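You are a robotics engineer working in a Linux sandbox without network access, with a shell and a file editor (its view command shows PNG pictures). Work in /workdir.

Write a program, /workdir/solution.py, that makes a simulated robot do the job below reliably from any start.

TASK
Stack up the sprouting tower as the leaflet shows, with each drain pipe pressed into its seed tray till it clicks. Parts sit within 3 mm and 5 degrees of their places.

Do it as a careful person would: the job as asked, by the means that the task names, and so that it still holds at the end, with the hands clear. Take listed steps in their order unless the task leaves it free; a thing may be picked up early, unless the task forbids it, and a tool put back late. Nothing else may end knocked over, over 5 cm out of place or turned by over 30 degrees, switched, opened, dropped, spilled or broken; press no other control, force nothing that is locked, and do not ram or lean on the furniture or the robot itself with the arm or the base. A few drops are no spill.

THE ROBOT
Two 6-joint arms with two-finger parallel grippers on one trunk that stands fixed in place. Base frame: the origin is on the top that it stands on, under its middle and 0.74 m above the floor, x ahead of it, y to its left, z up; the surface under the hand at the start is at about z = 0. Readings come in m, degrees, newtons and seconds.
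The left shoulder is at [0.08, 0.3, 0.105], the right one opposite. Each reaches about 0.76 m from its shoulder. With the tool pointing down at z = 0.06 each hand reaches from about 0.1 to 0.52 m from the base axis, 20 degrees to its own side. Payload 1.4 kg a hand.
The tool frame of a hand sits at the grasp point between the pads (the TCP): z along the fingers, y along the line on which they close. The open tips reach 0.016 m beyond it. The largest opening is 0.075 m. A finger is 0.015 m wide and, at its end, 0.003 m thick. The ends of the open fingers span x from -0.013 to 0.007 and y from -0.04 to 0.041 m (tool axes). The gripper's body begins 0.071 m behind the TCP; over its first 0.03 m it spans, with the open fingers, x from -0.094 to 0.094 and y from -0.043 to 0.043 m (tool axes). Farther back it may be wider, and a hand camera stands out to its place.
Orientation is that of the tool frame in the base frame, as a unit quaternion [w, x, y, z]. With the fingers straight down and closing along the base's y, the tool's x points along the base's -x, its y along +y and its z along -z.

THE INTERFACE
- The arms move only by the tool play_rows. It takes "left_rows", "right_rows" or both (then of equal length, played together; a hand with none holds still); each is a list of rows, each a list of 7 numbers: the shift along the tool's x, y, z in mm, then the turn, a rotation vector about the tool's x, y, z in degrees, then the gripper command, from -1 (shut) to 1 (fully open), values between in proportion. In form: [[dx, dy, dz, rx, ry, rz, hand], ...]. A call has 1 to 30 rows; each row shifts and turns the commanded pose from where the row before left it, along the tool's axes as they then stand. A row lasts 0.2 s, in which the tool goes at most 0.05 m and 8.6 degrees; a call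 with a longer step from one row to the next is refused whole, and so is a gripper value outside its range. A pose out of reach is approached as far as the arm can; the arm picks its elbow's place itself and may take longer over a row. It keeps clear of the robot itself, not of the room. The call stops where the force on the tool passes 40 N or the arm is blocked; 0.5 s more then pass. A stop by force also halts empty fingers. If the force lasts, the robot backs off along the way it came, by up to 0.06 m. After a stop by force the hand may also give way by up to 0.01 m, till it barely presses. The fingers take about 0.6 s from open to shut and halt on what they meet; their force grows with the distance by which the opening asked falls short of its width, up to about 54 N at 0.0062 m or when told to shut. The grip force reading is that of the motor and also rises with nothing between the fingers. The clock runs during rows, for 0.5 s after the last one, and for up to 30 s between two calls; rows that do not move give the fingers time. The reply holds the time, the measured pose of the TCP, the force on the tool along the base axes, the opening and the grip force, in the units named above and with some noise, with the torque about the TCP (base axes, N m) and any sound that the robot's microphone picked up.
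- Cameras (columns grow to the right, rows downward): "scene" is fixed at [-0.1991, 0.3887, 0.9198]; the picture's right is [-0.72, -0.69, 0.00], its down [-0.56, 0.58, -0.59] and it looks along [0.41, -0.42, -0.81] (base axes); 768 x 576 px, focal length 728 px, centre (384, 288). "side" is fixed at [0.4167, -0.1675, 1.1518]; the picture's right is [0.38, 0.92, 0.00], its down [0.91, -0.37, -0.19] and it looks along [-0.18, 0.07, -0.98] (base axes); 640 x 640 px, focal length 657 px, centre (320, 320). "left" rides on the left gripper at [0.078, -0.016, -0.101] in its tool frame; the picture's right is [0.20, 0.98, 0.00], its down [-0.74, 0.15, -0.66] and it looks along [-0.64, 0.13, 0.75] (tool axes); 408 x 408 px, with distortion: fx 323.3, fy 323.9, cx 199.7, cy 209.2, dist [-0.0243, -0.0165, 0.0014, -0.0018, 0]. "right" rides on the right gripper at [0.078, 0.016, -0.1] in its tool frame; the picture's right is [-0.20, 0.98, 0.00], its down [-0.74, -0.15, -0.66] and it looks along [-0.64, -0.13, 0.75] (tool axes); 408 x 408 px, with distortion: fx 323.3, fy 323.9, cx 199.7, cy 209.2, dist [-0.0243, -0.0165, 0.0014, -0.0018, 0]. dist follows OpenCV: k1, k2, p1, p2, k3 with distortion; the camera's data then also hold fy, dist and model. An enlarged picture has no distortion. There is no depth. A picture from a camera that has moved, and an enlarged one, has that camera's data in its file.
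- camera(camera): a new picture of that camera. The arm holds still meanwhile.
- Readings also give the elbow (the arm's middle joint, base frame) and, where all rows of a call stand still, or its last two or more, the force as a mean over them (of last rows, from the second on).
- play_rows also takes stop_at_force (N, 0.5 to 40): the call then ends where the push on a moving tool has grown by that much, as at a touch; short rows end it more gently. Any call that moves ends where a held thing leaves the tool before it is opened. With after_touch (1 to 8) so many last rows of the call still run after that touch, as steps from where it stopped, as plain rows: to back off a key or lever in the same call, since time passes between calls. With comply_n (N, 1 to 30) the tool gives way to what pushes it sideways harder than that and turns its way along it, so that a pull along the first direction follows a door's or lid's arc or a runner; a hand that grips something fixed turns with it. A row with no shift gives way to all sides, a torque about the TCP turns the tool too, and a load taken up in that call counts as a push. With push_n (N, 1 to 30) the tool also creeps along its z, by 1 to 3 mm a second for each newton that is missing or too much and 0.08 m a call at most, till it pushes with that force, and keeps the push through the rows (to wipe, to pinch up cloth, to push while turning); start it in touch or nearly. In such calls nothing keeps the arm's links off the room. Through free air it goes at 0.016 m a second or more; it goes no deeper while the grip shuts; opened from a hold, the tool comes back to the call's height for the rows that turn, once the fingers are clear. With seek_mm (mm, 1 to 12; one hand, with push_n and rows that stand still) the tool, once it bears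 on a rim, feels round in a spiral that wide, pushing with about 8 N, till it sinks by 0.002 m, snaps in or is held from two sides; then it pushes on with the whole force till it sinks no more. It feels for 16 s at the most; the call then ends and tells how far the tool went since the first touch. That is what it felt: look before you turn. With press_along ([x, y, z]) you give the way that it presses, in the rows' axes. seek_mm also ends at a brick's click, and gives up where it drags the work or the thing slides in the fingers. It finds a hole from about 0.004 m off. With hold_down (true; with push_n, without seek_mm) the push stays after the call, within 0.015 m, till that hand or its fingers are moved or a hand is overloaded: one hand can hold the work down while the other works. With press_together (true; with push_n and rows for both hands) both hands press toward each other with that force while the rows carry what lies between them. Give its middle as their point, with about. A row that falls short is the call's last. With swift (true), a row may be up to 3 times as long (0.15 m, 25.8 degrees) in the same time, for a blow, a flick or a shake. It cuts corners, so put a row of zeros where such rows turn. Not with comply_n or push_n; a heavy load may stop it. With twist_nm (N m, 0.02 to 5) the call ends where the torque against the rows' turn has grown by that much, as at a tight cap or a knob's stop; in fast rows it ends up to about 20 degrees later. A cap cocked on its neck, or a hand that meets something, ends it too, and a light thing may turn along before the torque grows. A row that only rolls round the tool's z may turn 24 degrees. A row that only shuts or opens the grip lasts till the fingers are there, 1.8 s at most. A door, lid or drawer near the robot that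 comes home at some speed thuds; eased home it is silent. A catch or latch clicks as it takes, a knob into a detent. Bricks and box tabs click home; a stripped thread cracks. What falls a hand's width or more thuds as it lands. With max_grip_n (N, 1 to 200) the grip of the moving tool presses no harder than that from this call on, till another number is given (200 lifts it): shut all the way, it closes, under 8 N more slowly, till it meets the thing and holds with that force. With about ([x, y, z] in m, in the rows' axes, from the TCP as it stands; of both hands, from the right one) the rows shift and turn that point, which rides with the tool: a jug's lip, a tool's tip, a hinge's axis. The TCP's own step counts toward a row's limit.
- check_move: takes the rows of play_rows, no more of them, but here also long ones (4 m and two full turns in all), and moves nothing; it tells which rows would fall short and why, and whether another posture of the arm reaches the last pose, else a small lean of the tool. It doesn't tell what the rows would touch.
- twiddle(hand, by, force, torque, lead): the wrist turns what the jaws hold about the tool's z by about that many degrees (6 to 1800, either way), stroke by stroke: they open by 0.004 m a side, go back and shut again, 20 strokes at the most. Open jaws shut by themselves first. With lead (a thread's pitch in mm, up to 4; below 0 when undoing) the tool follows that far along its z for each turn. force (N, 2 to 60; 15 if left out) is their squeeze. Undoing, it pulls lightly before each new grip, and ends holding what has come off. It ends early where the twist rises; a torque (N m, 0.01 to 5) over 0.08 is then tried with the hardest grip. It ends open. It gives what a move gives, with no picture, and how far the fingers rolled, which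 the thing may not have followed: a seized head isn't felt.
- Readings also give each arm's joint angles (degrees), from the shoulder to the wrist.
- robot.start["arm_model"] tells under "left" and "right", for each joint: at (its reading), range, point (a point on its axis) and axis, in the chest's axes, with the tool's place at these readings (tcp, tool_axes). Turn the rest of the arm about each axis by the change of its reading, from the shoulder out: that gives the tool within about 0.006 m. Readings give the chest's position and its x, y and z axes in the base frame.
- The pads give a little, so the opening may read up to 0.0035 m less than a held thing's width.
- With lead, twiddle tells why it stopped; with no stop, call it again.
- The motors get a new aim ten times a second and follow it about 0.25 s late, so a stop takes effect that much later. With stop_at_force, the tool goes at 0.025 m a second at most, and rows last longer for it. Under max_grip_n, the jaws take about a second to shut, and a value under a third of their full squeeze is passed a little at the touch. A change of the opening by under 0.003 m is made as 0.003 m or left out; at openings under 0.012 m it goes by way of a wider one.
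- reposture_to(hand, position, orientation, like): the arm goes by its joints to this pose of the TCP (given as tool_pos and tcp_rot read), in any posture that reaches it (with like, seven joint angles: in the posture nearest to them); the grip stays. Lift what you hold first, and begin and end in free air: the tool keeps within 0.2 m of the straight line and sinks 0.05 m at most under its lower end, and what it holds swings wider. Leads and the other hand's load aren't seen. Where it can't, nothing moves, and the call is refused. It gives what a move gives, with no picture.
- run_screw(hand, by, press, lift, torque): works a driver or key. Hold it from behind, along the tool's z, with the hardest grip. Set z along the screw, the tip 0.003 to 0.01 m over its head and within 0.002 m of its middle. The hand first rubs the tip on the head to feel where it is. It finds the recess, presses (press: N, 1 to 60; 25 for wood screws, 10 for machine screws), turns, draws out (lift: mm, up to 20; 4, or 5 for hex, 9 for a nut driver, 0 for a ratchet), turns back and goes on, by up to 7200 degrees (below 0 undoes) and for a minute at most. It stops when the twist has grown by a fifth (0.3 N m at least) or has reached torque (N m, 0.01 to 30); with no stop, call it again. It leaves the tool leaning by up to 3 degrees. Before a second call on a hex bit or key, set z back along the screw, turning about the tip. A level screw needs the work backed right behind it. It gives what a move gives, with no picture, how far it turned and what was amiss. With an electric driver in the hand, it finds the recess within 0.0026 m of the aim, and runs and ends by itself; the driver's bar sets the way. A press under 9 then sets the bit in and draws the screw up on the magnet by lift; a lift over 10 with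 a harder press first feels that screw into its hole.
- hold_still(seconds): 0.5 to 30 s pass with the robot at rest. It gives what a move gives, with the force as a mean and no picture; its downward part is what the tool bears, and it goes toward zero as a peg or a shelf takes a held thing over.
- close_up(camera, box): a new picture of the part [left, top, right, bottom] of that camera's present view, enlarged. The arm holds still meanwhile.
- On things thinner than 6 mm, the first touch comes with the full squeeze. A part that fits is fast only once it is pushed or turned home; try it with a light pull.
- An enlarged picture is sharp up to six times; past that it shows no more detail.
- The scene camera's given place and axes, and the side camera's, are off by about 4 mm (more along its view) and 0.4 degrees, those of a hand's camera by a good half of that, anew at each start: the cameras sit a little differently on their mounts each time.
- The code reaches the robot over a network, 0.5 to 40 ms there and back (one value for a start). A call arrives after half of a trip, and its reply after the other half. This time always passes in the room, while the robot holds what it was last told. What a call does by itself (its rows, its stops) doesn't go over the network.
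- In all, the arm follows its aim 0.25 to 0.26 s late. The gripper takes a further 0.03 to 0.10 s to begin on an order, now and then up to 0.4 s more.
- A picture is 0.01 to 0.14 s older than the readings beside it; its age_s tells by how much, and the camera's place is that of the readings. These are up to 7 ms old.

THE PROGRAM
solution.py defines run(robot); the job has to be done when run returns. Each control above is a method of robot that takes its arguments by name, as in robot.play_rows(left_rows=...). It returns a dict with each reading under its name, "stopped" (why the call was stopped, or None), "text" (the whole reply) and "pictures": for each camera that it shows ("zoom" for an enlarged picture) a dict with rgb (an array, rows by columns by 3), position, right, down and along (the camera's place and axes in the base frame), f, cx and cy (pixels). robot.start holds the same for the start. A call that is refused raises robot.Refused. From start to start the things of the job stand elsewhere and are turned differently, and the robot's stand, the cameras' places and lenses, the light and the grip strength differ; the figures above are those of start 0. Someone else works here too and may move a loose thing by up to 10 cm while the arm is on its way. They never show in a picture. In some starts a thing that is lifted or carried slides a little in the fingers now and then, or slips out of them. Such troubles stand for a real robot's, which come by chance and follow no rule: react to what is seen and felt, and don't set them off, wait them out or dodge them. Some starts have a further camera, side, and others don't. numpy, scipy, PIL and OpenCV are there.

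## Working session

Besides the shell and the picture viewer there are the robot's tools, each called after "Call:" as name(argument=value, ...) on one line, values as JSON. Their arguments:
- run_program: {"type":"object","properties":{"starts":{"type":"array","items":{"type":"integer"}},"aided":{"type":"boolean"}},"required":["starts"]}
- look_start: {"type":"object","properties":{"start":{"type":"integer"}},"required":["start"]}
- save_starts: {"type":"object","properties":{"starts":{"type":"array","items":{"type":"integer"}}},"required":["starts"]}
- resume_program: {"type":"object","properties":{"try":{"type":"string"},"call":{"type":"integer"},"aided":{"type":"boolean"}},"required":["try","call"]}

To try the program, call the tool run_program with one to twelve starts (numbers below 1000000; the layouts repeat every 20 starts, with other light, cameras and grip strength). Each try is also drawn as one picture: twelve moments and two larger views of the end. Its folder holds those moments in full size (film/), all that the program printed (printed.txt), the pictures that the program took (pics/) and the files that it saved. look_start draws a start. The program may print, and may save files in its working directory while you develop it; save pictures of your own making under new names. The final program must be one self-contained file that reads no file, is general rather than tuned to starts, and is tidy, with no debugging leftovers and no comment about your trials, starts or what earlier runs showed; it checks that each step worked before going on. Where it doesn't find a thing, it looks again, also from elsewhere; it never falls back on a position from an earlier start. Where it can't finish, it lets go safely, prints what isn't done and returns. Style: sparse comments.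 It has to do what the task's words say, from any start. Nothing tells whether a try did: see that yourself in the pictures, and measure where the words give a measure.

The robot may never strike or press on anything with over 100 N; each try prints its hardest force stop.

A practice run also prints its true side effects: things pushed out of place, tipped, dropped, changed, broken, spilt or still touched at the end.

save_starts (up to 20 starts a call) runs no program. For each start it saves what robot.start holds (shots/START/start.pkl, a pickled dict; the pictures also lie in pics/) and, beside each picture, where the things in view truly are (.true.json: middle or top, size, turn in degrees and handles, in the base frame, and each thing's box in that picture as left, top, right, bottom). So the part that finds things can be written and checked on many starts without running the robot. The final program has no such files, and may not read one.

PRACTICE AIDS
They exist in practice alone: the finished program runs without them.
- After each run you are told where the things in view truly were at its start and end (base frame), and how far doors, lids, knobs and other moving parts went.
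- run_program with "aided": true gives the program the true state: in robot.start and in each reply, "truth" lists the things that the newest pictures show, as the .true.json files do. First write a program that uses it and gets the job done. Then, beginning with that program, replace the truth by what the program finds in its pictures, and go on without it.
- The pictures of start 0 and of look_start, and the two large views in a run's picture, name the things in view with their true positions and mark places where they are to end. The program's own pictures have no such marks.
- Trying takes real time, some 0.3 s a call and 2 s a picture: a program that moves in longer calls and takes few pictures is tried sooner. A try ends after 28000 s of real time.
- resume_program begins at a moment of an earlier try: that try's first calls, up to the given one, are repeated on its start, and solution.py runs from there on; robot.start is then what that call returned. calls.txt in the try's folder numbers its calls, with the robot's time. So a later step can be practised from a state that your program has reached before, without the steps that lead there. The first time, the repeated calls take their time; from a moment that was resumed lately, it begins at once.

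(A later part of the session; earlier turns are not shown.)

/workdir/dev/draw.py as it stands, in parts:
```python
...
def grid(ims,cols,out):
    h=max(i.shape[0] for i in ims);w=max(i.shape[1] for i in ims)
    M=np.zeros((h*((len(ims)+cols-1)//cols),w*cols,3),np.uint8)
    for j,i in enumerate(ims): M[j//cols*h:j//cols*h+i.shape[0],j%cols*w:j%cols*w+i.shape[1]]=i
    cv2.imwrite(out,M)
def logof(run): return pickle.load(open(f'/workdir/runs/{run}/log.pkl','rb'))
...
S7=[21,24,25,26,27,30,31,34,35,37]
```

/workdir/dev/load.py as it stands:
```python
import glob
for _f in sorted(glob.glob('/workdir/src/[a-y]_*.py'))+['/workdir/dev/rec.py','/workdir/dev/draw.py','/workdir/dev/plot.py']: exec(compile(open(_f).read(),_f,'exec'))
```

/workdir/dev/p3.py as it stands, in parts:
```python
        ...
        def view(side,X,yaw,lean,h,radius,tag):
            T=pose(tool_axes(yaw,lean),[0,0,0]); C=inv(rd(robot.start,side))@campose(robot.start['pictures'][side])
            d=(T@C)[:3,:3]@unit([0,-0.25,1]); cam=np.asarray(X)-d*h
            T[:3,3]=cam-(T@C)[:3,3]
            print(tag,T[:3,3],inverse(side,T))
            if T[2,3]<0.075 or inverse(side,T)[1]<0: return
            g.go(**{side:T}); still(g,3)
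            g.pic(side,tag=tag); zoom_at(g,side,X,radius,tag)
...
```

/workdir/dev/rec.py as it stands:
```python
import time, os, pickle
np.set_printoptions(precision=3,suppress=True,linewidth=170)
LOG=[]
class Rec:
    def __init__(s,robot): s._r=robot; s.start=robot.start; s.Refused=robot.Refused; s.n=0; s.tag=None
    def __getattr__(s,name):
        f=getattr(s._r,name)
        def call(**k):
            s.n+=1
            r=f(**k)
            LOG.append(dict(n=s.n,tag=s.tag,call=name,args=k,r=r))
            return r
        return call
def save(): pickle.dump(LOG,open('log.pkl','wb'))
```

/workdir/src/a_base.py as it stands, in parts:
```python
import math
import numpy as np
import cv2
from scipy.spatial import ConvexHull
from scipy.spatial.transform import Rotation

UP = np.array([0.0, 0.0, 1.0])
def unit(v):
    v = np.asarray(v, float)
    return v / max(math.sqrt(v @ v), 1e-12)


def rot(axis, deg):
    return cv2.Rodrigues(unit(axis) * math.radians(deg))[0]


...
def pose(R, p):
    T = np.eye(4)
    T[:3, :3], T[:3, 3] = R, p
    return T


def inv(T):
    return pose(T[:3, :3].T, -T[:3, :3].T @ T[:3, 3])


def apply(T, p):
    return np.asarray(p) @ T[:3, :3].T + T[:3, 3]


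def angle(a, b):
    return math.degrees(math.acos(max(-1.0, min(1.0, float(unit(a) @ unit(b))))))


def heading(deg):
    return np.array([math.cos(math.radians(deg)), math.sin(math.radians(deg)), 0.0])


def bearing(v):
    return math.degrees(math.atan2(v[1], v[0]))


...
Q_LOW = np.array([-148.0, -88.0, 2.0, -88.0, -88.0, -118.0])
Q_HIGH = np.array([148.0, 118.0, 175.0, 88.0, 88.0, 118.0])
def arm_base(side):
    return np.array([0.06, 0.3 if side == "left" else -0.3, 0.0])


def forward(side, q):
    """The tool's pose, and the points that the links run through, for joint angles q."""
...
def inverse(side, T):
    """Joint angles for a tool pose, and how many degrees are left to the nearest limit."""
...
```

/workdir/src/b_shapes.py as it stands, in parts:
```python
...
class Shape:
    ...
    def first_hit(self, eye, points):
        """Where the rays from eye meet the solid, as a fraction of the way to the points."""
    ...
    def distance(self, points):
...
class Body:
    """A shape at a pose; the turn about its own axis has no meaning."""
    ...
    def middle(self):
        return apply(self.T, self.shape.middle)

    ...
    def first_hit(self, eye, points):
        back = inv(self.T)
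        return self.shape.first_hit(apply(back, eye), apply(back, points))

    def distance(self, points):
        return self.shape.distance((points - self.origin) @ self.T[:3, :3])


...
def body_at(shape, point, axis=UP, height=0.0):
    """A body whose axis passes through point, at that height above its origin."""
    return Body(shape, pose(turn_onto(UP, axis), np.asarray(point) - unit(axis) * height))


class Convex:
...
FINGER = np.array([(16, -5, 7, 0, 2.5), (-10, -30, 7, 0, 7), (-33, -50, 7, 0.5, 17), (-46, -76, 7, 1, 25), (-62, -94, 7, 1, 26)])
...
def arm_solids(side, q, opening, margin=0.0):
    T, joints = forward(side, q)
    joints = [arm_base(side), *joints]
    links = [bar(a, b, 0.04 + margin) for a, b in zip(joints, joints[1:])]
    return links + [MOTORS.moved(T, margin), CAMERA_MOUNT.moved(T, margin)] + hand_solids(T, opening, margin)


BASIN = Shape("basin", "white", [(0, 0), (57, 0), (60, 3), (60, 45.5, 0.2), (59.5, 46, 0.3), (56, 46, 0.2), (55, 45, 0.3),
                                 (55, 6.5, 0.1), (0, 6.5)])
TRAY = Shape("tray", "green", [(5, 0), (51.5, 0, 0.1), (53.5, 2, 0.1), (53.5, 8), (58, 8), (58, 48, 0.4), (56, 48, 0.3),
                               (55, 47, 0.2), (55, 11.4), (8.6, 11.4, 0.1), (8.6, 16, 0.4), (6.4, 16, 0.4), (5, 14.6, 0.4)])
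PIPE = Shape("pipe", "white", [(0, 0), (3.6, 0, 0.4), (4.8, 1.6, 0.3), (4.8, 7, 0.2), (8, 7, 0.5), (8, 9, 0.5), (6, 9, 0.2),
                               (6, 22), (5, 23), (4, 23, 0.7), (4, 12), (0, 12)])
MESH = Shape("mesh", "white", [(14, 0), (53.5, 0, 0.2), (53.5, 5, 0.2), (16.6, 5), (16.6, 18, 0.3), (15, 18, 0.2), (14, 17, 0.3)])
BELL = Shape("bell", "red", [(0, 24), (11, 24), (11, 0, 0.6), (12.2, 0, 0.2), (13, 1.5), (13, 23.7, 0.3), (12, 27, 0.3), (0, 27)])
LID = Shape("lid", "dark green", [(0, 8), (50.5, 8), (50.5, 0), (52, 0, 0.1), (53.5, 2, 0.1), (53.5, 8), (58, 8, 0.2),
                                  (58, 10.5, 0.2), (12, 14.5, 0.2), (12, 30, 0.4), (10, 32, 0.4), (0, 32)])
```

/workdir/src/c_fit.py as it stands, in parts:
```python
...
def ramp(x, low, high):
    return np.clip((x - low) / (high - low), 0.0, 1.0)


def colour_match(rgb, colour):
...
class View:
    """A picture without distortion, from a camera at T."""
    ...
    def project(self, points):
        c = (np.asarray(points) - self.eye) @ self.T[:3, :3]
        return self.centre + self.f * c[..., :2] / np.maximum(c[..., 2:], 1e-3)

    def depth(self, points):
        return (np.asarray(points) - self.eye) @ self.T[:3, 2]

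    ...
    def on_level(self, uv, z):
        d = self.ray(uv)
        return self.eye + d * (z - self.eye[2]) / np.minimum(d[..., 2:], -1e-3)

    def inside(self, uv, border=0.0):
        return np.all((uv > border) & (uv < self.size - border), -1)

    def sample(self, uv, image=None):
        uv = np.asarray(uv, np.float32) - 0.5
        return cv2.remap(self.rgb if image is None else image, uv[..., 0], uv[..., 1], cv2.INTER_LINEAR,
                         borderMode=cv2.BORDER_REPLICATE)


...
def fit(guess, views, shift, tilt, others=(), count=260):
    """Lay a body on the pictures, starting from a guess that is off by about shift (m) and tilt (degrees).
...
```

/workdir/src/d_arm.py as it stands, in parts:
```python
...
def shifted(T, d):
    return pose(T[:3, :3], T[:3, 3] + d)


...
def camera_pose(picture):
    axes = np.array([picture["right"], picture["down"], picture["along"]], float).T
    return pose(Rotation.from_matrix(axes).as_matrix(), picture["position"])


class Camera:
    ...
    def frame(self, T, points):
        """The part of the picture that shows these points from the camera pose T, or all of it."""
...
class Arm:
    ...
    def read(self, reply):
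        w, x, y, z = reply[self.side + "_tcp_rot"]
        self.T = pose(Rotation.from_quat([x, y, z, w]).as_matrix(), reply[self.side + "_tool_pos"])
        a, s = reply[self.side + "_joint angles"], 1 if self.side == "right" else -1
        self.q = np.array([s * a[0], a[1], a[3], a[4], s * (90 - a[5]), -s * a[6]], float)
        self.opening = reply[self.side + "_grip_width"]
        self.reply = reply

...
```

```bash
cd /workdir && cat > src/e_find.py <<'E'


# ---------------------------------------------------------------- finding things

AREA = np.array([[0.06, -0.70], [0.64, 0.46]])
BOARD_HALF, BOARD_TOP = 0.135, 0.008
BOARD_FACE = np.array([(a * BOARD_HALF, b * BOARD_HALF, BOARD_TOP) for a, b in ((-1, -1), (1, -1), (1, 1), (-1, 1))])
LEAFLET_FACE = np.array([(0, -0.21, 0), (0.153, -0.21, 0.265), (0.153, 0.21, 0.265), (0, 0.21, 0)])
LYING_TILT = {PIPE: 98.0, BELL: 90.0}


def wood_mask(view):
    r, g, b = np.moveaxis(view.rgb, 2, 0)
    return (r > g) & (g > b) & (b > 0.25 * r) & (b < 0.75 * r) & (g > 0.6 * r) & (g < 0.9 * r)


def colour_mask(view, colour):
    if colour == "dark":
        return colour_match(view.rgb, "white") * (1 - colour_mask(view, "white"))
    mask = colour_match(view.rgb, colour)
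    if colour == "white":
        wood = wood_mask(view)
        blue = view.rgb[..., 2]
        level = np.median(blue[wood]) if wood.mean() > 0.03 else np.percentile(blue, 35)
        mask = mask * ramp(blue, 1.35 * level, 1.6 * level)
    return mask.astype(np.float32)


def open_mask(view, hiders, z=0.02):
    """Where the picture shows the level z with nothing in the way."""
    w, h = (view.size // 6).astype(int)
    uv = (np.dstack(np.meshgrid(np.arange(w), np.arange(h))).reshape(-1, 2) + 0.5) * view.size / [w, h]
    points = view.on_level(uv, z)
    free = view.ray(uv)[:, 2] < -0.15
    for hider in hiders:
        if free.any():
            free[free] = hider.first_hit(view.eye, points[free]) > 1
    return cv2.resize(free.reshape(h, w).astype(np.float32), tuple(view.size.astype(int)))


def silhouette(view, body):
    mask = np.zeros(view.rgb.shape[:2], np.uint8)
    t = np.linspace(0, 2 * np.pi, 24, endpoint=False)
    shape = body.shape
    for pair in np.stack([shape.a, shape.b], 1)[shape.normal[:, 0] > 0.01]:
        uv = view.project(apply(body.T, np.vstack([np.c_[r * np.cos(t), r * np.sin(t), 0 * t + z] for r, z in pair])))
        cv2.fillConvexPoly(mask, cv2.convexHull(np.clip(uv, -5000, 5000).astype(np.int32)), 1)
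    return mask


def colour_spots(view, shape, free, known):
    """Places where the picture has a patch of the shape's colour and size that no known body accounts for."""
    mask = colour_mask(view, shape.colour)
    for body in known:
        mask[cv2.dilate(silhouette(view, body), np.ones((5, 5))) > 0] = 0
    cell, z = max(shape.radius / 8, 0.002), BOARD_TOP + shape.middle[2]
    x, y = np.meshgrid(*(np.arange(a, b, cell) for a, b in AREA.T))
    points = np.dstack([x, y, 0 * x + z])
    uv = view.project(points)
    seen = (view.sample(uv, free) * view.inside(uv) * (view.depth(points) > 0.03)).astype(np.float32)
    blur = 0.4 * cell * view.f / max(view.eye[2], 0.1)
    cover = view.sample(uv, cv2.GaussianBlur(mask, (0, 0), blur)) * seen
    n = int(2.4 * shape.extent / cell) + 1
    r = np.hypot(*np.mgrid[-n:n + 1, -n:n + 1]) * cell

    def share(region):
        kernel = np.float32(region / region.sum())
        weight = cv2.filter2D(seen, -1, kernel, borderType=cv2.BORDER_CONSTANT)
        return cv2.filter2D(cover, -1, kernel, borderType=cv2.BORDER_CONSTANT) / np.maximum(weight, 0.55)

    gap = 1.25 if shape.radius > 0.03 else 1.7
    score = share(r < 0.95 * shape.radius) - 0.8 * share((r > gap * shape.extent) & (r < (gap + 0.35) * shape.extent))
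    size = int(shape.radius / cell) | 1
    peak = (score >= cv2.dilate(score, np.ones((size, size)))) & (score > (0.15 if shape is MESH else 0.3))
    return list(points[peak][np.argsort(-score[peak])][:6])


def resting_axes(shape):
    lying = [rot(UP, a) @ rot([0, 1, 0], LYING_TILT[shape]) @ UP for a in range(0, 360, 15)] if shape in LYING_TILT else []
    return [UP, -UP] + lying if shape is not BASIN else [UP]


def identify(view, shape, point, others=(), depth_doubt=0.004):
    """The pose in which a shape that rests near this point fits the picture best."""
    guesses = [body_at(shape, point, axis, shape.middle[2]) for axis in resting_axes(shape)]
    ray = unit(point - view.eye)
    if shape not in LYING_TILT:
        fits = [fit(g, [view], np.diag([0.013, 0.013, depth_doubt]), 6, others) for g in guesses]
        return max((fit(f, [view], 0.002, 3, others) for f in fits), key=lambda f: f.score)
    mask, free = colour_mask(view, shape.colour), open_mask(view, list(others) + view.hiders, point[2])
    scale = view.f / view.depth(point)
    shrink = min(1.0, 1500 / scale)
    pad = int(0.04 * scale * shrink)
    signed = cv2.copyMakeBorder(cv2.resize((2 * mask - 1) * free, None, fx=shrink, fy=shrink, interpolation=cv2.INTER_AREA),
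                                pad, pad, pad, pad, cv2.BORDER_CONSTANT)
    ranked, reach = [], int(0.008 * scale * shrink)
    for guess in guesses:
        outline = cv2.resize(silhouette(view, guess).astype(np.float32), None, fx=shrink, fy=shrink, interpolation=cv2.INTER_AREA)
        x, y, w, h = cv2.boundingRect((outline > 0).astype(np.uint8))
        if w:
            window = signed[y + pad - reach:y + pad + h + reach, x + pad - reach:x + pad + w + reach]
            _, overlap, _, at = cv2.minMaxLoc(cv2.matchTemplate(window, outline[y:y + h, x:x + w], cv2.TM_CCORR))
            moved = view.on_level(view.project(point) + (np.array(at) - reach) / shrink, point[2])
            ranked.append((overlap, guess.moved(pose(np.eye(3), moved - point))))
    ranked = [guess for _, guess in sorted(ranked, key=lambda r: -r[0])]
    chosen = []
    for guess in ranked:
        if len(chosen) < 5 and all(angle(guess.axis, c.axis) > 25 for c in chosen):
            chosen.append(guess)
    doubt = 0.0015 * np.eye(3) + depth_doubt * np.outer(ray, ray)
    fits = [fit(guess, [view], doubt, 9, others) for guess in chosen]
    return max(fits, key=lambda f: f.score, default=None)


def find_plate(view, corners, colour, free, low, high):
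    """Where a flat four-cornered face of that colour stands: its pose on the table, and how well it fits."""
    mask = cv2.GaussianBlur(colour_mask(view, colour), (0, 0), 1.5)
    rest = wood_mask(view).astype(np.float32) if colour == "dark" else 1 - mask
    rim = np.vstack([np.linspace(a, b, 24)[1:-1] for a, b in zip(corners, np.roll(corners, -1, 0))])
    inward = np.repeat([unit(d) for d in np.roll(corners, -2, 0) - np.roll(corners, -1, 0)], 22, 0)
    best = (low + high) / 2
    for span, step, turns, band in (((high - low) / 2, 0.008, (-10, -5, 0, 5, 10), 0.009), ((0.009, 0.009), 0.0015, range(-4, 5), 0.004)):
        x, y = np.meshgrid(*(c + np.arange(-s, s + 1e-6, step) for c, s in zip(best, span)))
        places, options = np.c_[x.ravel(), y.ravel(), 0 * x.ravel()], []
        for yaw in np.add(turns, best[2] if len(best) > 2 else 0):
            inner, outer = (view.project(places[:, None] + (rim + s * band * inward) @ rot(UP, yaw).T) for s in (1, -1))
            score = view.sample(inner, mask) * view.sample(outer, rest) * view.sample(inner, free) * view.inside(inner) * view.inside(outer)
            k = score.mean(1).argmax()
            options.append((score[k].mean(), *places[k, :2], yaw))
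        quality, *best = max(options)
    return pose(rot(UP, best[2]), [best[0], best[1], 0]), quality


def fingertip(view):
    """The end of the finger that rises from the foot of an enlarged picture, if it stands out clearly."""
    red = cv2.GaussianBlur(view.rgb[..., 0], (0, 0), 1.2)
    h, w = red.shape
    behind = np.percentile(red[:h // 3, w // 4:-w // 4], 3)
    labels = cv2.connectedComponents((red < 0.72 * behind).astype(np.uint8))[1]
    finger = labels == 1 + np.bincount(labels[-h // 8:, w // 4:-w // 4].ravel(), minlength=2)[1:].argmax()
    rows, mm = np.flatnonzero(finger.any(1)), view.f / 138
    if not len(rows) or not h / 4 < rows[0] < 0.7 * h:
        return None
    band = finger[rows[0] + int(mm):rows[0] + int(2 * mm)]
    if 3.7 < band.sum(1).mean() / mm < 4.8:
        return np.array([np.nonzero(band)[1].mean() + 0.5, rows[0]])
E
cat > dev/t12.py <<'E'
exec(open('dev/load.py').read())
import json,glob,sys
NAMES={'seed tray':TRAY,'seed mesh':MESH,'siphon bell':BELL,'sprouter lid':LID,'drain pipe':PIPE,'sprouter basin':BASIN}
def truth(k):
    th={}
    for f in glob.glob(f'shots/{k%20}/pics/*.true.json'):
        for t in json.load(open(f))['things']: th[(t['name'],tuple(t['centre']))]=t
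    return list(th.values())
if __name__=='__main__':
  ims=[]
  for k in S7:
    L=[e for e in logof(f'007_start{k}') if e['call']=='close_up' and e['tag'][0] in ('scene','side')]
    hid=arm_solids('left',L[0]['tag'][1],0.075,0.008)+arm_solids('right',L[0]['tag'][2],0.075,0.008)
    V=[View(e['r']['pictures']['zoom'],camera_pose(e['r']['pictures']['zoom']),hid) for e in L]
    for v in (V[0],V[-1]):
        t=time.time();free=open_mask(v,hid)
        T,q=find_plate(v,LEAFLET_FACE,'white',free,np.array([0.35,-0.35]),np.array([0.65,0.1]))
        B,qb=find_plate(v,BOARD_FACE,'dark',free,np.array([0.2,-0.08]),np.array([0.48,0.28]))
        C,qc=find_plate(v,BOARD_FACE,'dark',free,np.array([0.2,-0.56]),np.array([0.48,-0.2]))
        print(k,*[f'{X[:2,3]} {bearing(X[:3,0]):.0f} q{qq:.2f} |' for X,qq in ((T,q),(B,qb),(C,qc))],[(t['centre'][:2],t['yaw']) for t in truth(k) if 'board' in t['name']],round(time.time()-t,1))
E
python3 dev/t12.py
```

```text
21 [ 0.526 -0.137] 1 q0.64 | [0.37  0.115] 0 q0.54 | [ 0.346 -0.372] -1 q0.71 | [([0.339, -0.372], -90.0), ([0.365, 0.115], -90.0)] 0.4
21 [ 0.514 -0.137] 1 q0.72 | [0.359 0.112] 1 q0.60 | [ 0.335 -0.374] -1 q0.72 | [([0.339, -0.372], -90.0), ([0.365, 0.115], -90.0)] 0.4
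24 [ 0.512 -0.126] 2 q0.67 | [0.36 0.12] -1 q0.42 | [ 0.323 -0.36 ] 2 q0.64 | [([0.327, -0.37], -88.0), ([0.365, 0.115], -90.0)] 0.4
24 [ 0.514 -0.116] 1 q0.73 | [0.359 0.13 ] 0 q0.58 | [ 0.32  -0.355] 1 q0.50 | [([0.327, -0.37], -88.0), ([0.365, 0.115], -90.0)] 0.3
25 [ 0.512 -0.13 ] 0 q0.54 | [0.363 0.115] -1 q0.57 | [ 0.333 -0.377] 3 q0.68 | [([0.338, -0.377], -88.0), ([0.365, 0.115], -90.0)] 0.4
25 [ 0.517 -0.124] 0 q0.67 | [0.371 0.122] 0 q0.60 | [ 0.344 -0.369] 3 q0.64 | [([0.338, -0.377], -88.0), ([0.365, 0.115], -90.0)] 0.4
26 [ 0.512 -0.143] 0 q0.68 | [0.357 0.109] -1 q0.15 | [ 0.354 -0.38 ] -1 q0.63 | [([0.365, -0.375], -90.0), ([0.365, 0.115], -90.0)] 0.3
26 [ 0.515 -0.134] 1 q0.73 | [0.362 0.114] 0 q0.58 | [ 0.362 -0.374] 0 q0.58 | [([0.365, -0.375], -90.0), ([0.365, 0.115], -90.0)] 0.3
27 [ 0.519 -0.124] 0 q0.69 | [0.367 0.123] 0 q0.47 | [ 0.359 -0.361] 3 q0.72 | [([0.355, -0.368], -87.0), ([0.365, 0.115], -90.0)] 0.3
27 [ 0.512 -0.129] 0 q0.75 | [0.363 0.117] 0 q0.49 | [ 0.352 -0.366] 2 q0.61 | [([0.355, -0.368], -87.0), ([0.365, 0.115], -90.0)] 0.3
30 [ 0.531 -0.118] 0 q0.45 | [0.368 0.122] 0 q0.26 | [ 0.37  -0.368] 0 q0.49 | [([0.365, -0.375], -90.0), ([0.365, 0.115], -90.0)] 0.3
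30 [ 0.526 -0.111] 0 q0.74 | [0.368 0.125] 1 q0.57 | [ 0.37  -0.364] 1 q0.60 | [([0.365, -0.375], -90.0), ([0.365, 0.115], -90.0)] 0.3
31 [ 0.469 -0.185] -1 q0.58 | [0.306 0.06 ] 0 q0.68 | [ 0.299 -0.424] -1 q0.80 | [([0.31, -0.415], -92.0)] 0.3
31 [ 0.492 -0.178] -1 q0.29 | [0.317 0.075] 2 q0.15 | [ 0.314 -0.405] -2 q0.40 | [([0.31, -0.415], -92.0)] 0.3
34 [ 0.515 -0.051] -1 q0.71 | [0.354 0.168] 1 q0.33 | [ 0.36  -0.324] 0 q0.68 | [([0.365, -0.325], -90.0), ([0.365, 0.165], -90.0)] 0.3
34 [ 0.523 -0.054] -1 q0.74 | [0.368 0.163] 0 q0.53 | [ 0.367 -0.324] 0 q0.69 | [([0.365, -0.325], -90.0), ([0.365, 0.165], -90.0)] 0.3
35 [ 0.513 -0.124] 0 q0.53 | [0.365 0.123] 0 q0.56 | [ 0.362 -0.366] 0 q0.60 | [([0.365, -0.375], -90.0), ([0.365, 0.115], -90.0)] 0.3
35 [ 0.512 -0.124] 0 q0.71 | [0.365 0.119] 0 q0.65 | [ 0.365 -0.369] 0 q0.63 | [([0.365, -0.375], -90.0), ([0.365, 0.115], -90.0)] 0.3
37 [ 0.511 -0.198] 1 q0.54 | [0.352 0.067] 1 q0.25 | [ 0.349 -0.42 ] 0 q0.49 | [([0.365, -0.425], -90.0)] 0.3
37 [ 0.52 -0.19] 0 q0.71 | [0.364 0.072] 0 q0.48 | [ 0.357 -0.419] -1 q0.47 | [([0.365, -0.425], -90.0)] 0.3
```

```bash
cd /workdir && cat > src/f_plan.py <<'E'


# ---------------------------------------------------------------- planning

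JOINT_WEIGHT = np.array([1.0, 1.0, 0.8, 0.5, 0.4, 0.3])
TRAVEL_ROOM = 0.02


@functools.lru_cache(maxsize=None)
def hand_points(side, opening_mm):
    """Balls that cover a hand, in its tool frame. They swell with the distance from the tips, as the doubt does."""
    balls = []
    for z in (16, 13, 9, 4, -2, -10, -18, -26, -34, -46, -60):
        x0, x1, y0, y1 = (np.interp(-z, -FINGER[:, 0], FINGER[:, k]) for k in range(1, 5))
        xs = np.linspace(x0, x1, min(7, 2 + int((x1 - x0) / 6)))
        balls += [(x, s * (opening_mm / 2 + y), z, 0) for x in xs for y in (y0, y1) for s in (1, -1)]
    balls += [(x, y, z, 0) for x in np.linspace(-95, 8, 6) for y in np.linspace(-52, 52, 5) for z in (-66, -95)]
    balls += [(-44, 0, z, 40) for z in (-110, -140, -170, -200)]
    y = -16 if side == "left" else 16
    balls += [(x, y * x / 87, -112, 9) for x in (10, 25, 40, 55, 70)] + [(87, y, -108, 19)]
    balls = np.array(balls, float) * 1e-3
    balls[:, 3] += 0.05 * np.maximum(np.linalg.norm(balls[:, :3] - [0, 0, 0.016], axis=1) - 0.02, 0)
    return balls


def arm_points(side, q, opening, held=None):
    T, joints = forward(side, q)
    balls = hand_points(side, round(opening * 1e3))
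    if held is not None:
        rings = apply(held.T, held.shape.rings(24 if held.extent > 0.03 else 8))
        balls = np.vstack([balls, np.c_[rings, np.zeros(len(rings))]])
    links = np.vstack([np.linspace(joints[2], joints[3], 6), np.linspace(joints[3], joints[4], 3)])
    return np.vstack([np.c_[apply(T, balls[:, :3]), balls[:, 3]], np.c_[links, np.full(9, 0.055)]])


class Obstacles:
    def __init__(self, solids):
        self.solids = list(solids)
        self.middles = np.array([s.middle for s in self.solids]).reshape(-1, 3)
        self.extents = np.array([s.extent for s in self.solids])

    def clearance(self, balls, enough):
        near = cdist(self.middles, balls[:, :3]) - self.extents[:, None] - balls[:, 3] < enough
        for k in np.flatnonzero(near.any(1)):
            enough = min(enough, (self.solids[k].distance(balls[near[k], :3]) - balls[near[k], 3]).min())
        return enough


def own_clearance(side, q, balls):
    """How far a hand keeps from its own arm's foot and upper arm."""
    _, joints = forward(side, q)
    links = np.vstack([np.linspace(arm_base(side), joints[0], 3), np.linspace(joints[0], joints[1], 7)])
    return (cdist(links, balls[:-9, :3]) - balls[:-9, 3]).min() - 0.05


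def find_path(side, start, goal, opening, held, obstacles):
    """Corners of a path between two postures that keeps clear, or None."""
    def room(q):
        balls = arm_points(side, q, opening, held)
        return min(obstacles.clearance(balls, TRAVEL_ROOM), own_clearance(side, q, balls))

    ends = [(forward(side, q)[0][:3, 3], room(q) - 0.002) for q in (start, goal)]

    def clear(q):
        p = forward(side, q)[0][:3, 3]
        return room(q) >= min([TRAVEL_ROOM] + [r + 0.25 * max(np.linalg.norm(p - e) - 0.01, 0) for e, r in ends])

    def passable(a, b):
        n = int(np.abs((b - a) * JOINT_WEIGHT).max() / 1.5) + 1
        return all(clear(a + (b - a) * k / n) for k in sorted(range(1, n), key=lambda k: -(k & -k)))

    rng, nodes, known = np.random.default_rng(1), [start, goal], {}
    for spread in (0, 0.4, 0.8, 1.3):
        for _ in range(120 if spread else 0):
            q = start + (goal - start) * np.clip(rng.uniform(-0.3, 1.3), 0, 1)
            q = np.clip(q + spread * rng.normal([0, -8, -8, 0, 0, 0], [10, 14, 16, 14, 8, 12]), Q_LOW + 4, Q_HIGH - 4)
            if np.abs(inverse(side, forward(side, q)[0])[0] - q).max() < 0.1 and q[2] > 38 and clear(q):
                nodes.append(q)
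        cost = cdist(nodes * JOINT_WEIGHT, nodes * JOINT_WEIGHT) + 8.0
        for _ in range(60):
            for (a, b), ok in known.items():
                cost[a, b] = cost[b, a] = cost[a, b] if ok else np.inf
            before = dijkstra(cost, indices=1, return_predecessors=True)[1]
            if before[0] < 0:
                break
            route = [0]
            while route[-1] != 1:
                route.append(before[route[-1]])
            for a, b in zip(route, route[1:]):
                if (a, b) not in known:
                    known[a, b] = passable(nodes[a], nodes[b])
                if not known[a, b]:
                    break
            else:
                return [nodes[k] for k in route]


def within_reach(side, T, margin=4.0):
    """This pose, or the one leaning outward from it by as little as lets the arm get there."""
    across = heading(bearing(T[:3, 3] - arm_base(side)) - 90)
    for lean in range(0, 46, 3):
        leaning = pose(rot(across, lean) @ T[:3, :3], T[:3, 3])
        if inverse(side, leaning)[1] > margin:
            return leaning


def finger_chord(direction, depth):
    """The two ends of the line across a finger's face, that far behind its foremost point in a direction (mm)."""
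    edge = np.vstack([FINGER[:, [1, 3, 0]], FINGER[::-1, [2, 3, 0]]]) * [1, 0, 1]
    level = edge @ direction - (FINGER[0, 0] * direction[2] + max(FINGER[0, 1:3] * direction[0])) + depth
    ends = [a + (b - a) * s / (s - t) for a, b, s, t in zip(edge, np.roll(edge, -1, 0), level, np.roll(level, -1)) if (s > 0) != (t > 0)]
    return np.array(ends[:2])


class Hold:
    """A way to take a part. Its axis lies in the fingers' plane, at `slant` degrees from pointing at the wrist."""

    def __init__(self, shape, slant, point, height, width, play, final, cost):
        R = rot([0, 1, 0], 180 + slant)
        self.body = Body(shape, pose(R, (point - R[:, 2] * height) * 1e-3))
        self.width, self.opening, self.final, self.cost = width * 1e-3, (width + play) * 1e-3, final, cost


def end_hold(shape, slant, tips, level, width, play, cost=0.0, aside=0.0):
    """From one end, with the tips at the height `tips` and the axis through the middle of the pads `level` behind them."""
    axis = rot([0, 1, 0], 180 + slant)[:, 2]
    way = 1 if abs(slant) < 90 else -1
    point = finger_chord(-way * axis, level).mean(0) + [0, aside, 0]
    return Hold(shape, slant, point, tips + way * level, width, play, way > 0, cost)


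def side_hold(shape, slant, edge, depth, width, play, cost=0.0):
    """From the side, with the tips `depth` past the axis and the fingers reaching up to the height `edge`."""
    R = rot([0, 1, 0], 180 + slant)
    ends = finger_chord(R[:, 0] * np.sign(R[2, 0]), depth)
    return Hold(shape, slant, ends[(ends @ R[:, 2]).argmax()], edge, width, play, False, cost)


HOLDS = {
    TRAY: [end_hold(TRAY, a, 29, 16, 3, 19, abs(a - 15) / 25, s * 56.5) for a in (-15, 0, 10, 20, 30, 38, 46) for s in (1, -1)],
    MESH: [end_hold(MESH, a, 7, 7, 33.2, 14, abs(a - 10) / 15) for a in (-10, 0, 10, 18, 26, 34)],
    LID: [end_hold(LID, a, 16.5, 8, 24, 16, abs(a - 10) / 15) for a in (-10, 0, 10, 18, 26, 34, 42)],
    BELL: [end_hold(BELL, a, 13, 6, 26, 9, abs(a - 12) / 20) for a in (0, 10, 18, 26, 34, 42)]
    + [end_hold(BELL, 180 + a, 11, 6, 26, 9) for a in (0, 15, 30)]
    + [side_hold(BELL, a, 11, 8, 26, 9) for a in (-105, -90, -75, 90, 105, 120)],
    PIPE: [end_hold(PIPE, a, 11.5, 6, 12, 10, abs(a - 11) / 6) for a in (5, 11, 17, 24)]
    + [end_hold(PIPE, 180 + a, 6, 3, 9.6, 9) for a in (0, 12, 24)]
    + [side_hold(PIPE, a, 5.8, 5, 9.6, 8, abs(a + 90) / 10) for a in (-97, -90, -83)]
    + [side_hold(PIPE, a, 11, 4.5, 16, 7, 2) for a in (-115, -100, -85, -70, 110, 122, 133)],
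}


def way_out(body):
    """The direction in which a resting part is lifted."""
    return body.axis * np.sign(body.axis[2]) if abs(body.axis[2]) > 0.9 else UP


def best_pose(side, held, body, way, lifts, opening, things, supports, step=10):
    """The best tool pose for having `held` (in the tool's frame) where `body` is, coming in along `way`.

    The tool must get there, and to the first of the `lifts` before it, with no change of lean. Gives (cost, pose).
    """
    y = np.cross(UP, body.axis) if abs(body.axis[2]) < 0.9 else np.cross(body.axis, [1.0, 0, 0])
    level = pose(np.c_[unit(np.cross(y, body.axis)), unit(y), body.axis], body.origin)
    best, back = (np.inf, None), inv(held.T)
    for spin in range(0, 360, step):
        T = level @ pose(rot(UP, spin), 0) @ back
        q, margin = inverse(side, T)
        if margin > 3:
            margin = min(margin, inverse(side, shifted(T, way * lifts[0]))[1])
        cost = 12 / max(margin, 1) + (q[4] / 45) ** 2 + (q[5] / 120) ** 2
        if margin < 3 or abs(q[4]) > 75 or cost >= best[0]:
            continue
        balls = arm_points(side, q, opening)
        if supports.clearance(balls, 0.002) < 0.0012 or own_clearance(side, q, balls) < 0.005:
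            continue
        room = 0.008
        for lift in (0, *lifts):
            room = things.clearance(balls + [*way * lift, 0], room)
        if room > 0.0005:
            best = min(best, (cost + 3 * (1 - room / 0.008) ** 2, T), key=lambda b: b[0])
    return best
E
python3 - <<'E'
s=open('/workdir/src/a_base.py').read()
s=s.replace("import math\n","import functools\nimport math\n").replace("from scipy.spatial import ConvexHull\n","from scipy.sparse.csgraph import dijkstra\nfrom scipy.spatial import ConvexHull\nfrom scipy.spatial.distance import cdist\n")
open('/workdir/src/a_base.py','w').write(s)
exec(open('/workdir/dev/load.py').read())
ims=[]
for sh in (PIPE,BELL,MESH):
  for h in HOLDS[sh][:(17 if sh is PIPE else 15 if sh is BELL else 4)]:
    im=np.full((200,200,3),255,np.uint8); b=h.body; back=inv(b.T); k=2.6e3
    px=lambda p:np.int32(np.c_[100+k*p[:,0],150-k*p[:,2]])
    for s in (1,-1): cv2.polylines(im,[px(np.c_[s*sh.a[:,0],sh.a[:,0],sh.a[:,1]])],True,(0,0,200))
    e=np.vstack([FINGER[:,[1,3,0]],FINGER[::-1,[2,3,0]]])*1e-3
    cv2.polylines(im,[px(apply(back,e))],True,(0,0,0)); ims.append(im)
grid(ims,9,'/tmp/m.png')
E
```

```text
(no output)
```

View /tmp/m.png

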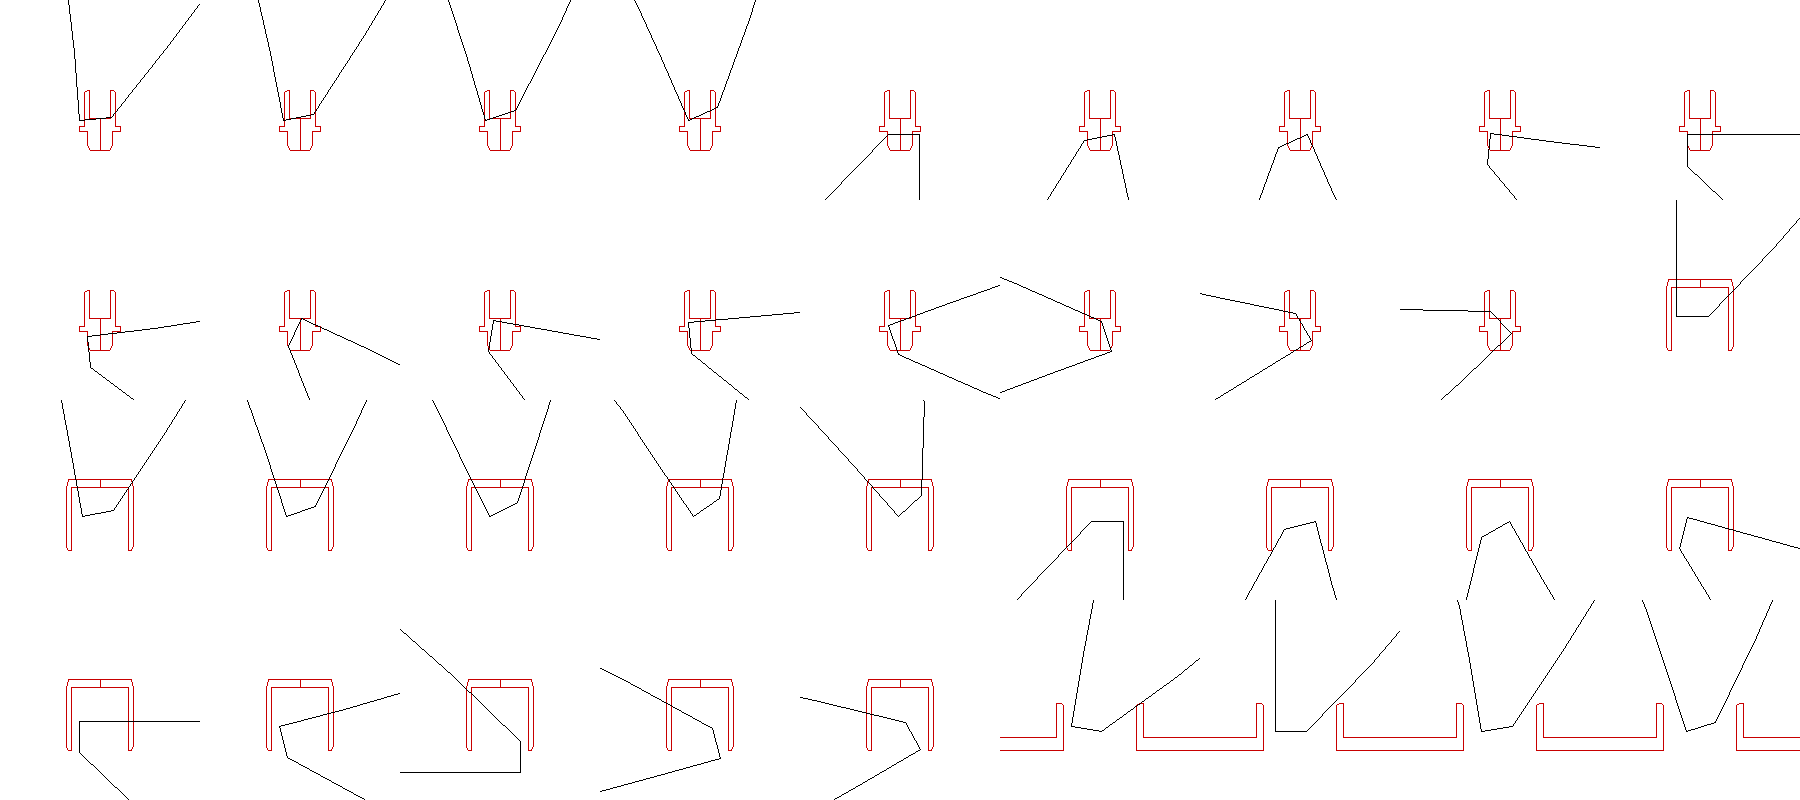

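```bash
cd /workdir && cat > dev/t13.py <<'E'
exec(open('dev/t12.py').read().split("if __name__")[0])
for k in map(int,sys.argv[1:]):
    LL=logof(f'007_start{k}')
    L=[e for e in LL if e['call']=='close_up' and e['tag'][0] in ('scene','side')]
    hid=arm_solids('left',L[0]['tag'][1],0.075,0.008)+arm_solids('right',L[0]['tag'][2],0.075,0.008)
    V=[View(e['r']['pictures']['zoom'],camera_pose(e['r']['pictures']['zoom']),hid) for e in L]
    T,q=find_plate(V[0],LEAFLET_FACE,'white',open_mask(V[0],hid),np.array([0.35,-0.35]),np.array([0.65,0.1]))
    leaf=Convex(np.vstack([LEAFLET_FACE,LEAFLET_FACE[[0,3]]+[0.2,0,0]])).moved(T,0.004)
    tr=truth(k)
    for v in V[:1]+V[-1:]:
        v.hiders=hid+[leaf]; free=open_mask(v,v.hiders); known=[]
        for group in ((TRAY,LID),(MESH,BASIN)):
            for p in colour_spots(v,group[0],free,known):
                res=[]
                for sh in group:
                    for ax in resting_axes(sh):
                        pp=v.on_level(v.project(p),BOARD_TOP/2+sh.middle[2])
                        f=fit(body_at(sh,pp,ax,sh.middle[2]),[v],np.diag([0.013,0.013,0.004]),6); f=fit(f,[v],0.002,3); res.append(f)
                b=max(res,key=lambda f:f.score)
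                t=min([t for t in tr if t['name'] in NAMES],key=lambda t:np.linalg.norm(t['centre']-p))
                print(k,t['name'][-5:],t['tilt'],'d%.0f'%(1e3*np.linalg.norm(t['centre']-p)),np.array([f.score for f in res]).round(2),b.seen,np.round((b.middle-t['centre'])*1e3),round(angle(b.axis,UP)))
E
python3 dev/t13.py 21 26 37
```

```text
21  tray 0 d15 [0.75 0.63 0.48 0.46] 384 [ 9. -2. -3.] 1
21  tray 8 d9 [0.74 0.76 0.52 0.58] 233 [ 6. -1.  4.] 174
21  tray 5 d14 [0.74 0.64 0.52 0.44] 386 [ 8. -1. -1.] 5
21 r lid 0 d11 [0.26 0.37 0.8  0.48] 191 [ 8. -5. -4.] 1
21 basin 0 d18 [0.4  0.46 0.81] 470 [ 8. -3. -3.] 1
21  mesh 0 d4 [0.89 0.86 0.4 ] 203 [10. -5. -2.] 1
21  mesh 0 d4 [0.88 0.84 0.31] 193 [10. -6. -2.] 1
21  tray 0 d137 [0.18 0.34 0.3 ] 54 [ 129. -100.  -17.] 175
21  mesh 8 d10 [0.84 0.79 0.34] 193 [ 9. -4. -1.] 8
21  mesh 0 d144 [0.57 0.42 0.27] 25 [169.  -2.  -3.] 3
21  tray 5 d4 [0.58 0.49 0.58 0.39] 179 [ 7.  4. -9.] 2
21 r lid 0 d9 [0.41 0.38 0.67 0.38] 171 [-4. -5. -4.] 3
21  tray 8 d8 [0.54 0.64 0.63 0.53] 284 [-7.  2. -2.] 175
21  tray 0 d4 [0.71 0.69 0.51 0.5 ] 362 [-4. -2. -2.] 1
21 basin 0 d17 [0.36 0.45 0.74] 450 [-4. -4.  1.] 4
21  mesh 0 d3 [0.79 0.86 0.41] 134 [-5. -2. -3.] 179
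21  tray 0 d137 [0.41 0.31 0.27] 42 [ 127. -101.  -18.] 1
21  mesh 0 d2 [0.82 0.85 0.38] 135 [-4. -1. -3.] 179
21  mesh 0 d156 [0.36 0.32 0.17] 42 [156.  97.  -3.] 1
21  mesh 0 d140 [0.37 0.36 0.27] 40 [158.  -6.  -4.] 0
26  tray 0 d19 [0.59 0.63 0.56 0.53] 131 [  0. -13.  -5.] 179
26 r lid 0 d22 [0.27 0.35 0.68 0.54] 194 [ -5. -11.  -3.] 2
26  tray 6 d28 [0.65 0.65 0.66 0.67] 83 [ 17. -18. -10.] 171
26 basin 0 d26 [0.35 0.45 0.75] 406 [-6. -9. -1.] 0
26  mesh 0 d16 [0.82 0.85 0.37] 118 [-14.  -2.  -5.] 178
26  mesh 0 d16 [0.8  0.82 0.34] 111 [-15.  -1.  -5.] 179
26  tray 0 d145 [0.43 0.43 0.24] 51 [ 107. -116.  -17.] 174
26  mesh 0 d140 [0.44 0.37 0.19] 33 [120. 108.  -1.] 6
26  mesh 8 d11 [0.81 0.81 0.47] 60 [-14.   2.  -5.] 171
26  tray 0 d0 [0.61 0.61 0.55 0.48] 348 [ 0.  0. -8.] 1
26  tray 6 d4 [0.59 0.64 0.53 0.49] 223 [ 3.  2. -4.] 168
26  tray 0 d8 [0.7  0.59 0.54 0.53] 335 [-0. -0. -5.] 2
26 r lid 0 d12 [0.26 0.34 0.75 0.43] 166 [-1. -1. -4.] 1
26 basin 0 d18 [0.38 0.44 0.8 ] 424 [-1. -1. -4.] 1
26  mesh 0 d10 [0.87 0.85 0.43] 181 [-1. -0. -2.] 1
26  mesh 0 d2 [0.87 0.84 0.37] 177 [-0. -1. -3.] 1
26  mesh 8 d7 [0.9  0.92 0.62] 56 [-4.  5. -5.] 171
26  tray 0 d132 [0.54 0.41 0.23] 26 [126. -98. -17.] 4
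26  mesh 0 d140 [0.65 0.37 0.12] 20 [129. 110.  -2.] 4
37 r lid 0 d29 [0.23 0.4  0.62 0.45] 249 [-4. -7. -5.] 2
37  tray 0 d43 [0.55 0.57 0.72 0.49] 52 [ 35. -28. -10.] 4
37 basin 0 d33 [0.36 0.45 0.74] 424 [-4. -6. -6.] 0
37 basin 0 d23 [0.33 0.42 0.73] 423 [-6. -4. -4.] 0
37  mesh 0 d24 [0.83 0.8  0.32] 190 [-6. -4. -3.] 2
37  mesh 8 d24 [0.75 0.77 0.28] 121 [-17.  11.  -8.] 171
37  tray 0 d148 [0.43 0.34 0.24] 52 [ 110. -127.  -16.] 10
37  mesh 0 d127 [0.41 0.39 0.14] 50 [112.  83.  -1.] 9
37  tray 6 d14 [0.42 0.45 0.62 0.5 ] 149 [ 8. 25. -9.] 3
37  tray 0 d18 [0.58 0.58 0.46 0.45] 297 [ 1.  7. -6.] 5
37  tray 0 d8 [0.6  0.57 0.54 0.46] 301 [-1.  7. -3.] 2
37 r lid 0 d16 [0.51 0.39 0.81 0.38] 37 [-3.  6. -4.] 3
37  tray 0 d321 [0.02 0.03 0.04 0.02] 155 [ 63. 336. -11.] 2
37 basin 0 d13 [0.34 0.42 0.7 ] 370 [-3.  6.  1.] 1
37  mesh 0 d12 [0.82 0.89 0.42] 115 [-7.  6. -4.] 179
37  mesh 8 d13 [0.82 0.82 0.33] 118 [-9. 10. -5.] 172
37  mesh 0 d11 [0.83 0.79 0.65] 123 [-1.  7. -3.] 2
```

```bash
cd /workdir && cat > dev/t14.py <<'E'
exec(open('dev/t12.py').read().split("if __name__")[0])
R={TRAY:[],LID:[]}
for k in range(20):
    st=pickle.load(open(f'shots/{k}/start.pkl','rb'))
    for c,p in st['pictures'].items():
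        v=View(p,camera_pose(p))
        for t in json.load(open(f'shots/{k}/pics/000_{c}.true.json'))['things']:
            sh=NAMES.get(t['name'])
            if sh in R and 'box' in t:
                b=np.array(t['box']); px=v.rgb[b[1]:b[3],b[0]:b[2]].reshape(-1,3); px=px[colour_match(px,'green')>0.9]
                if len(px)>500:
                    r,g,bb=px.T; R[sh].append([np.percentile((r-bb)/g,5),np.median((r-bb)/g),np.percentile((r-bb)/g,95),np.median(r/g),np.median(bb/g)])
for sh in R:
    a=np.array(R[sh]); print(sh.name,len(a)); print(np.percentile(a,[0,5,50,95,100],axis=0))
E
python3 dev/t14.py
```

```text
tray 121
[[0.051 0.106 0.14  0.676 0.464]
 [0.088 0.127 0.176 0.683 0.483]
 [0.148 0.189 0.26  0.727 0.53 ]
 [0.236 0.268 0.333 0.776 0.608]
 [0.274 0.322 0.367 0.81  0.693]]
lid 40
[[-0.119 -0.101 -0.073  0.467  0.5  ]
 [-0.115 -0.084 -0.056  0.474  0.511]
 [-0.061 -0.039  0.022  0.528  0.561]
 [ 0.001  0.028  0.098  0.641  0.63 ]
 [ 0.018  0.056  0.136  0.674  0.654]]
```

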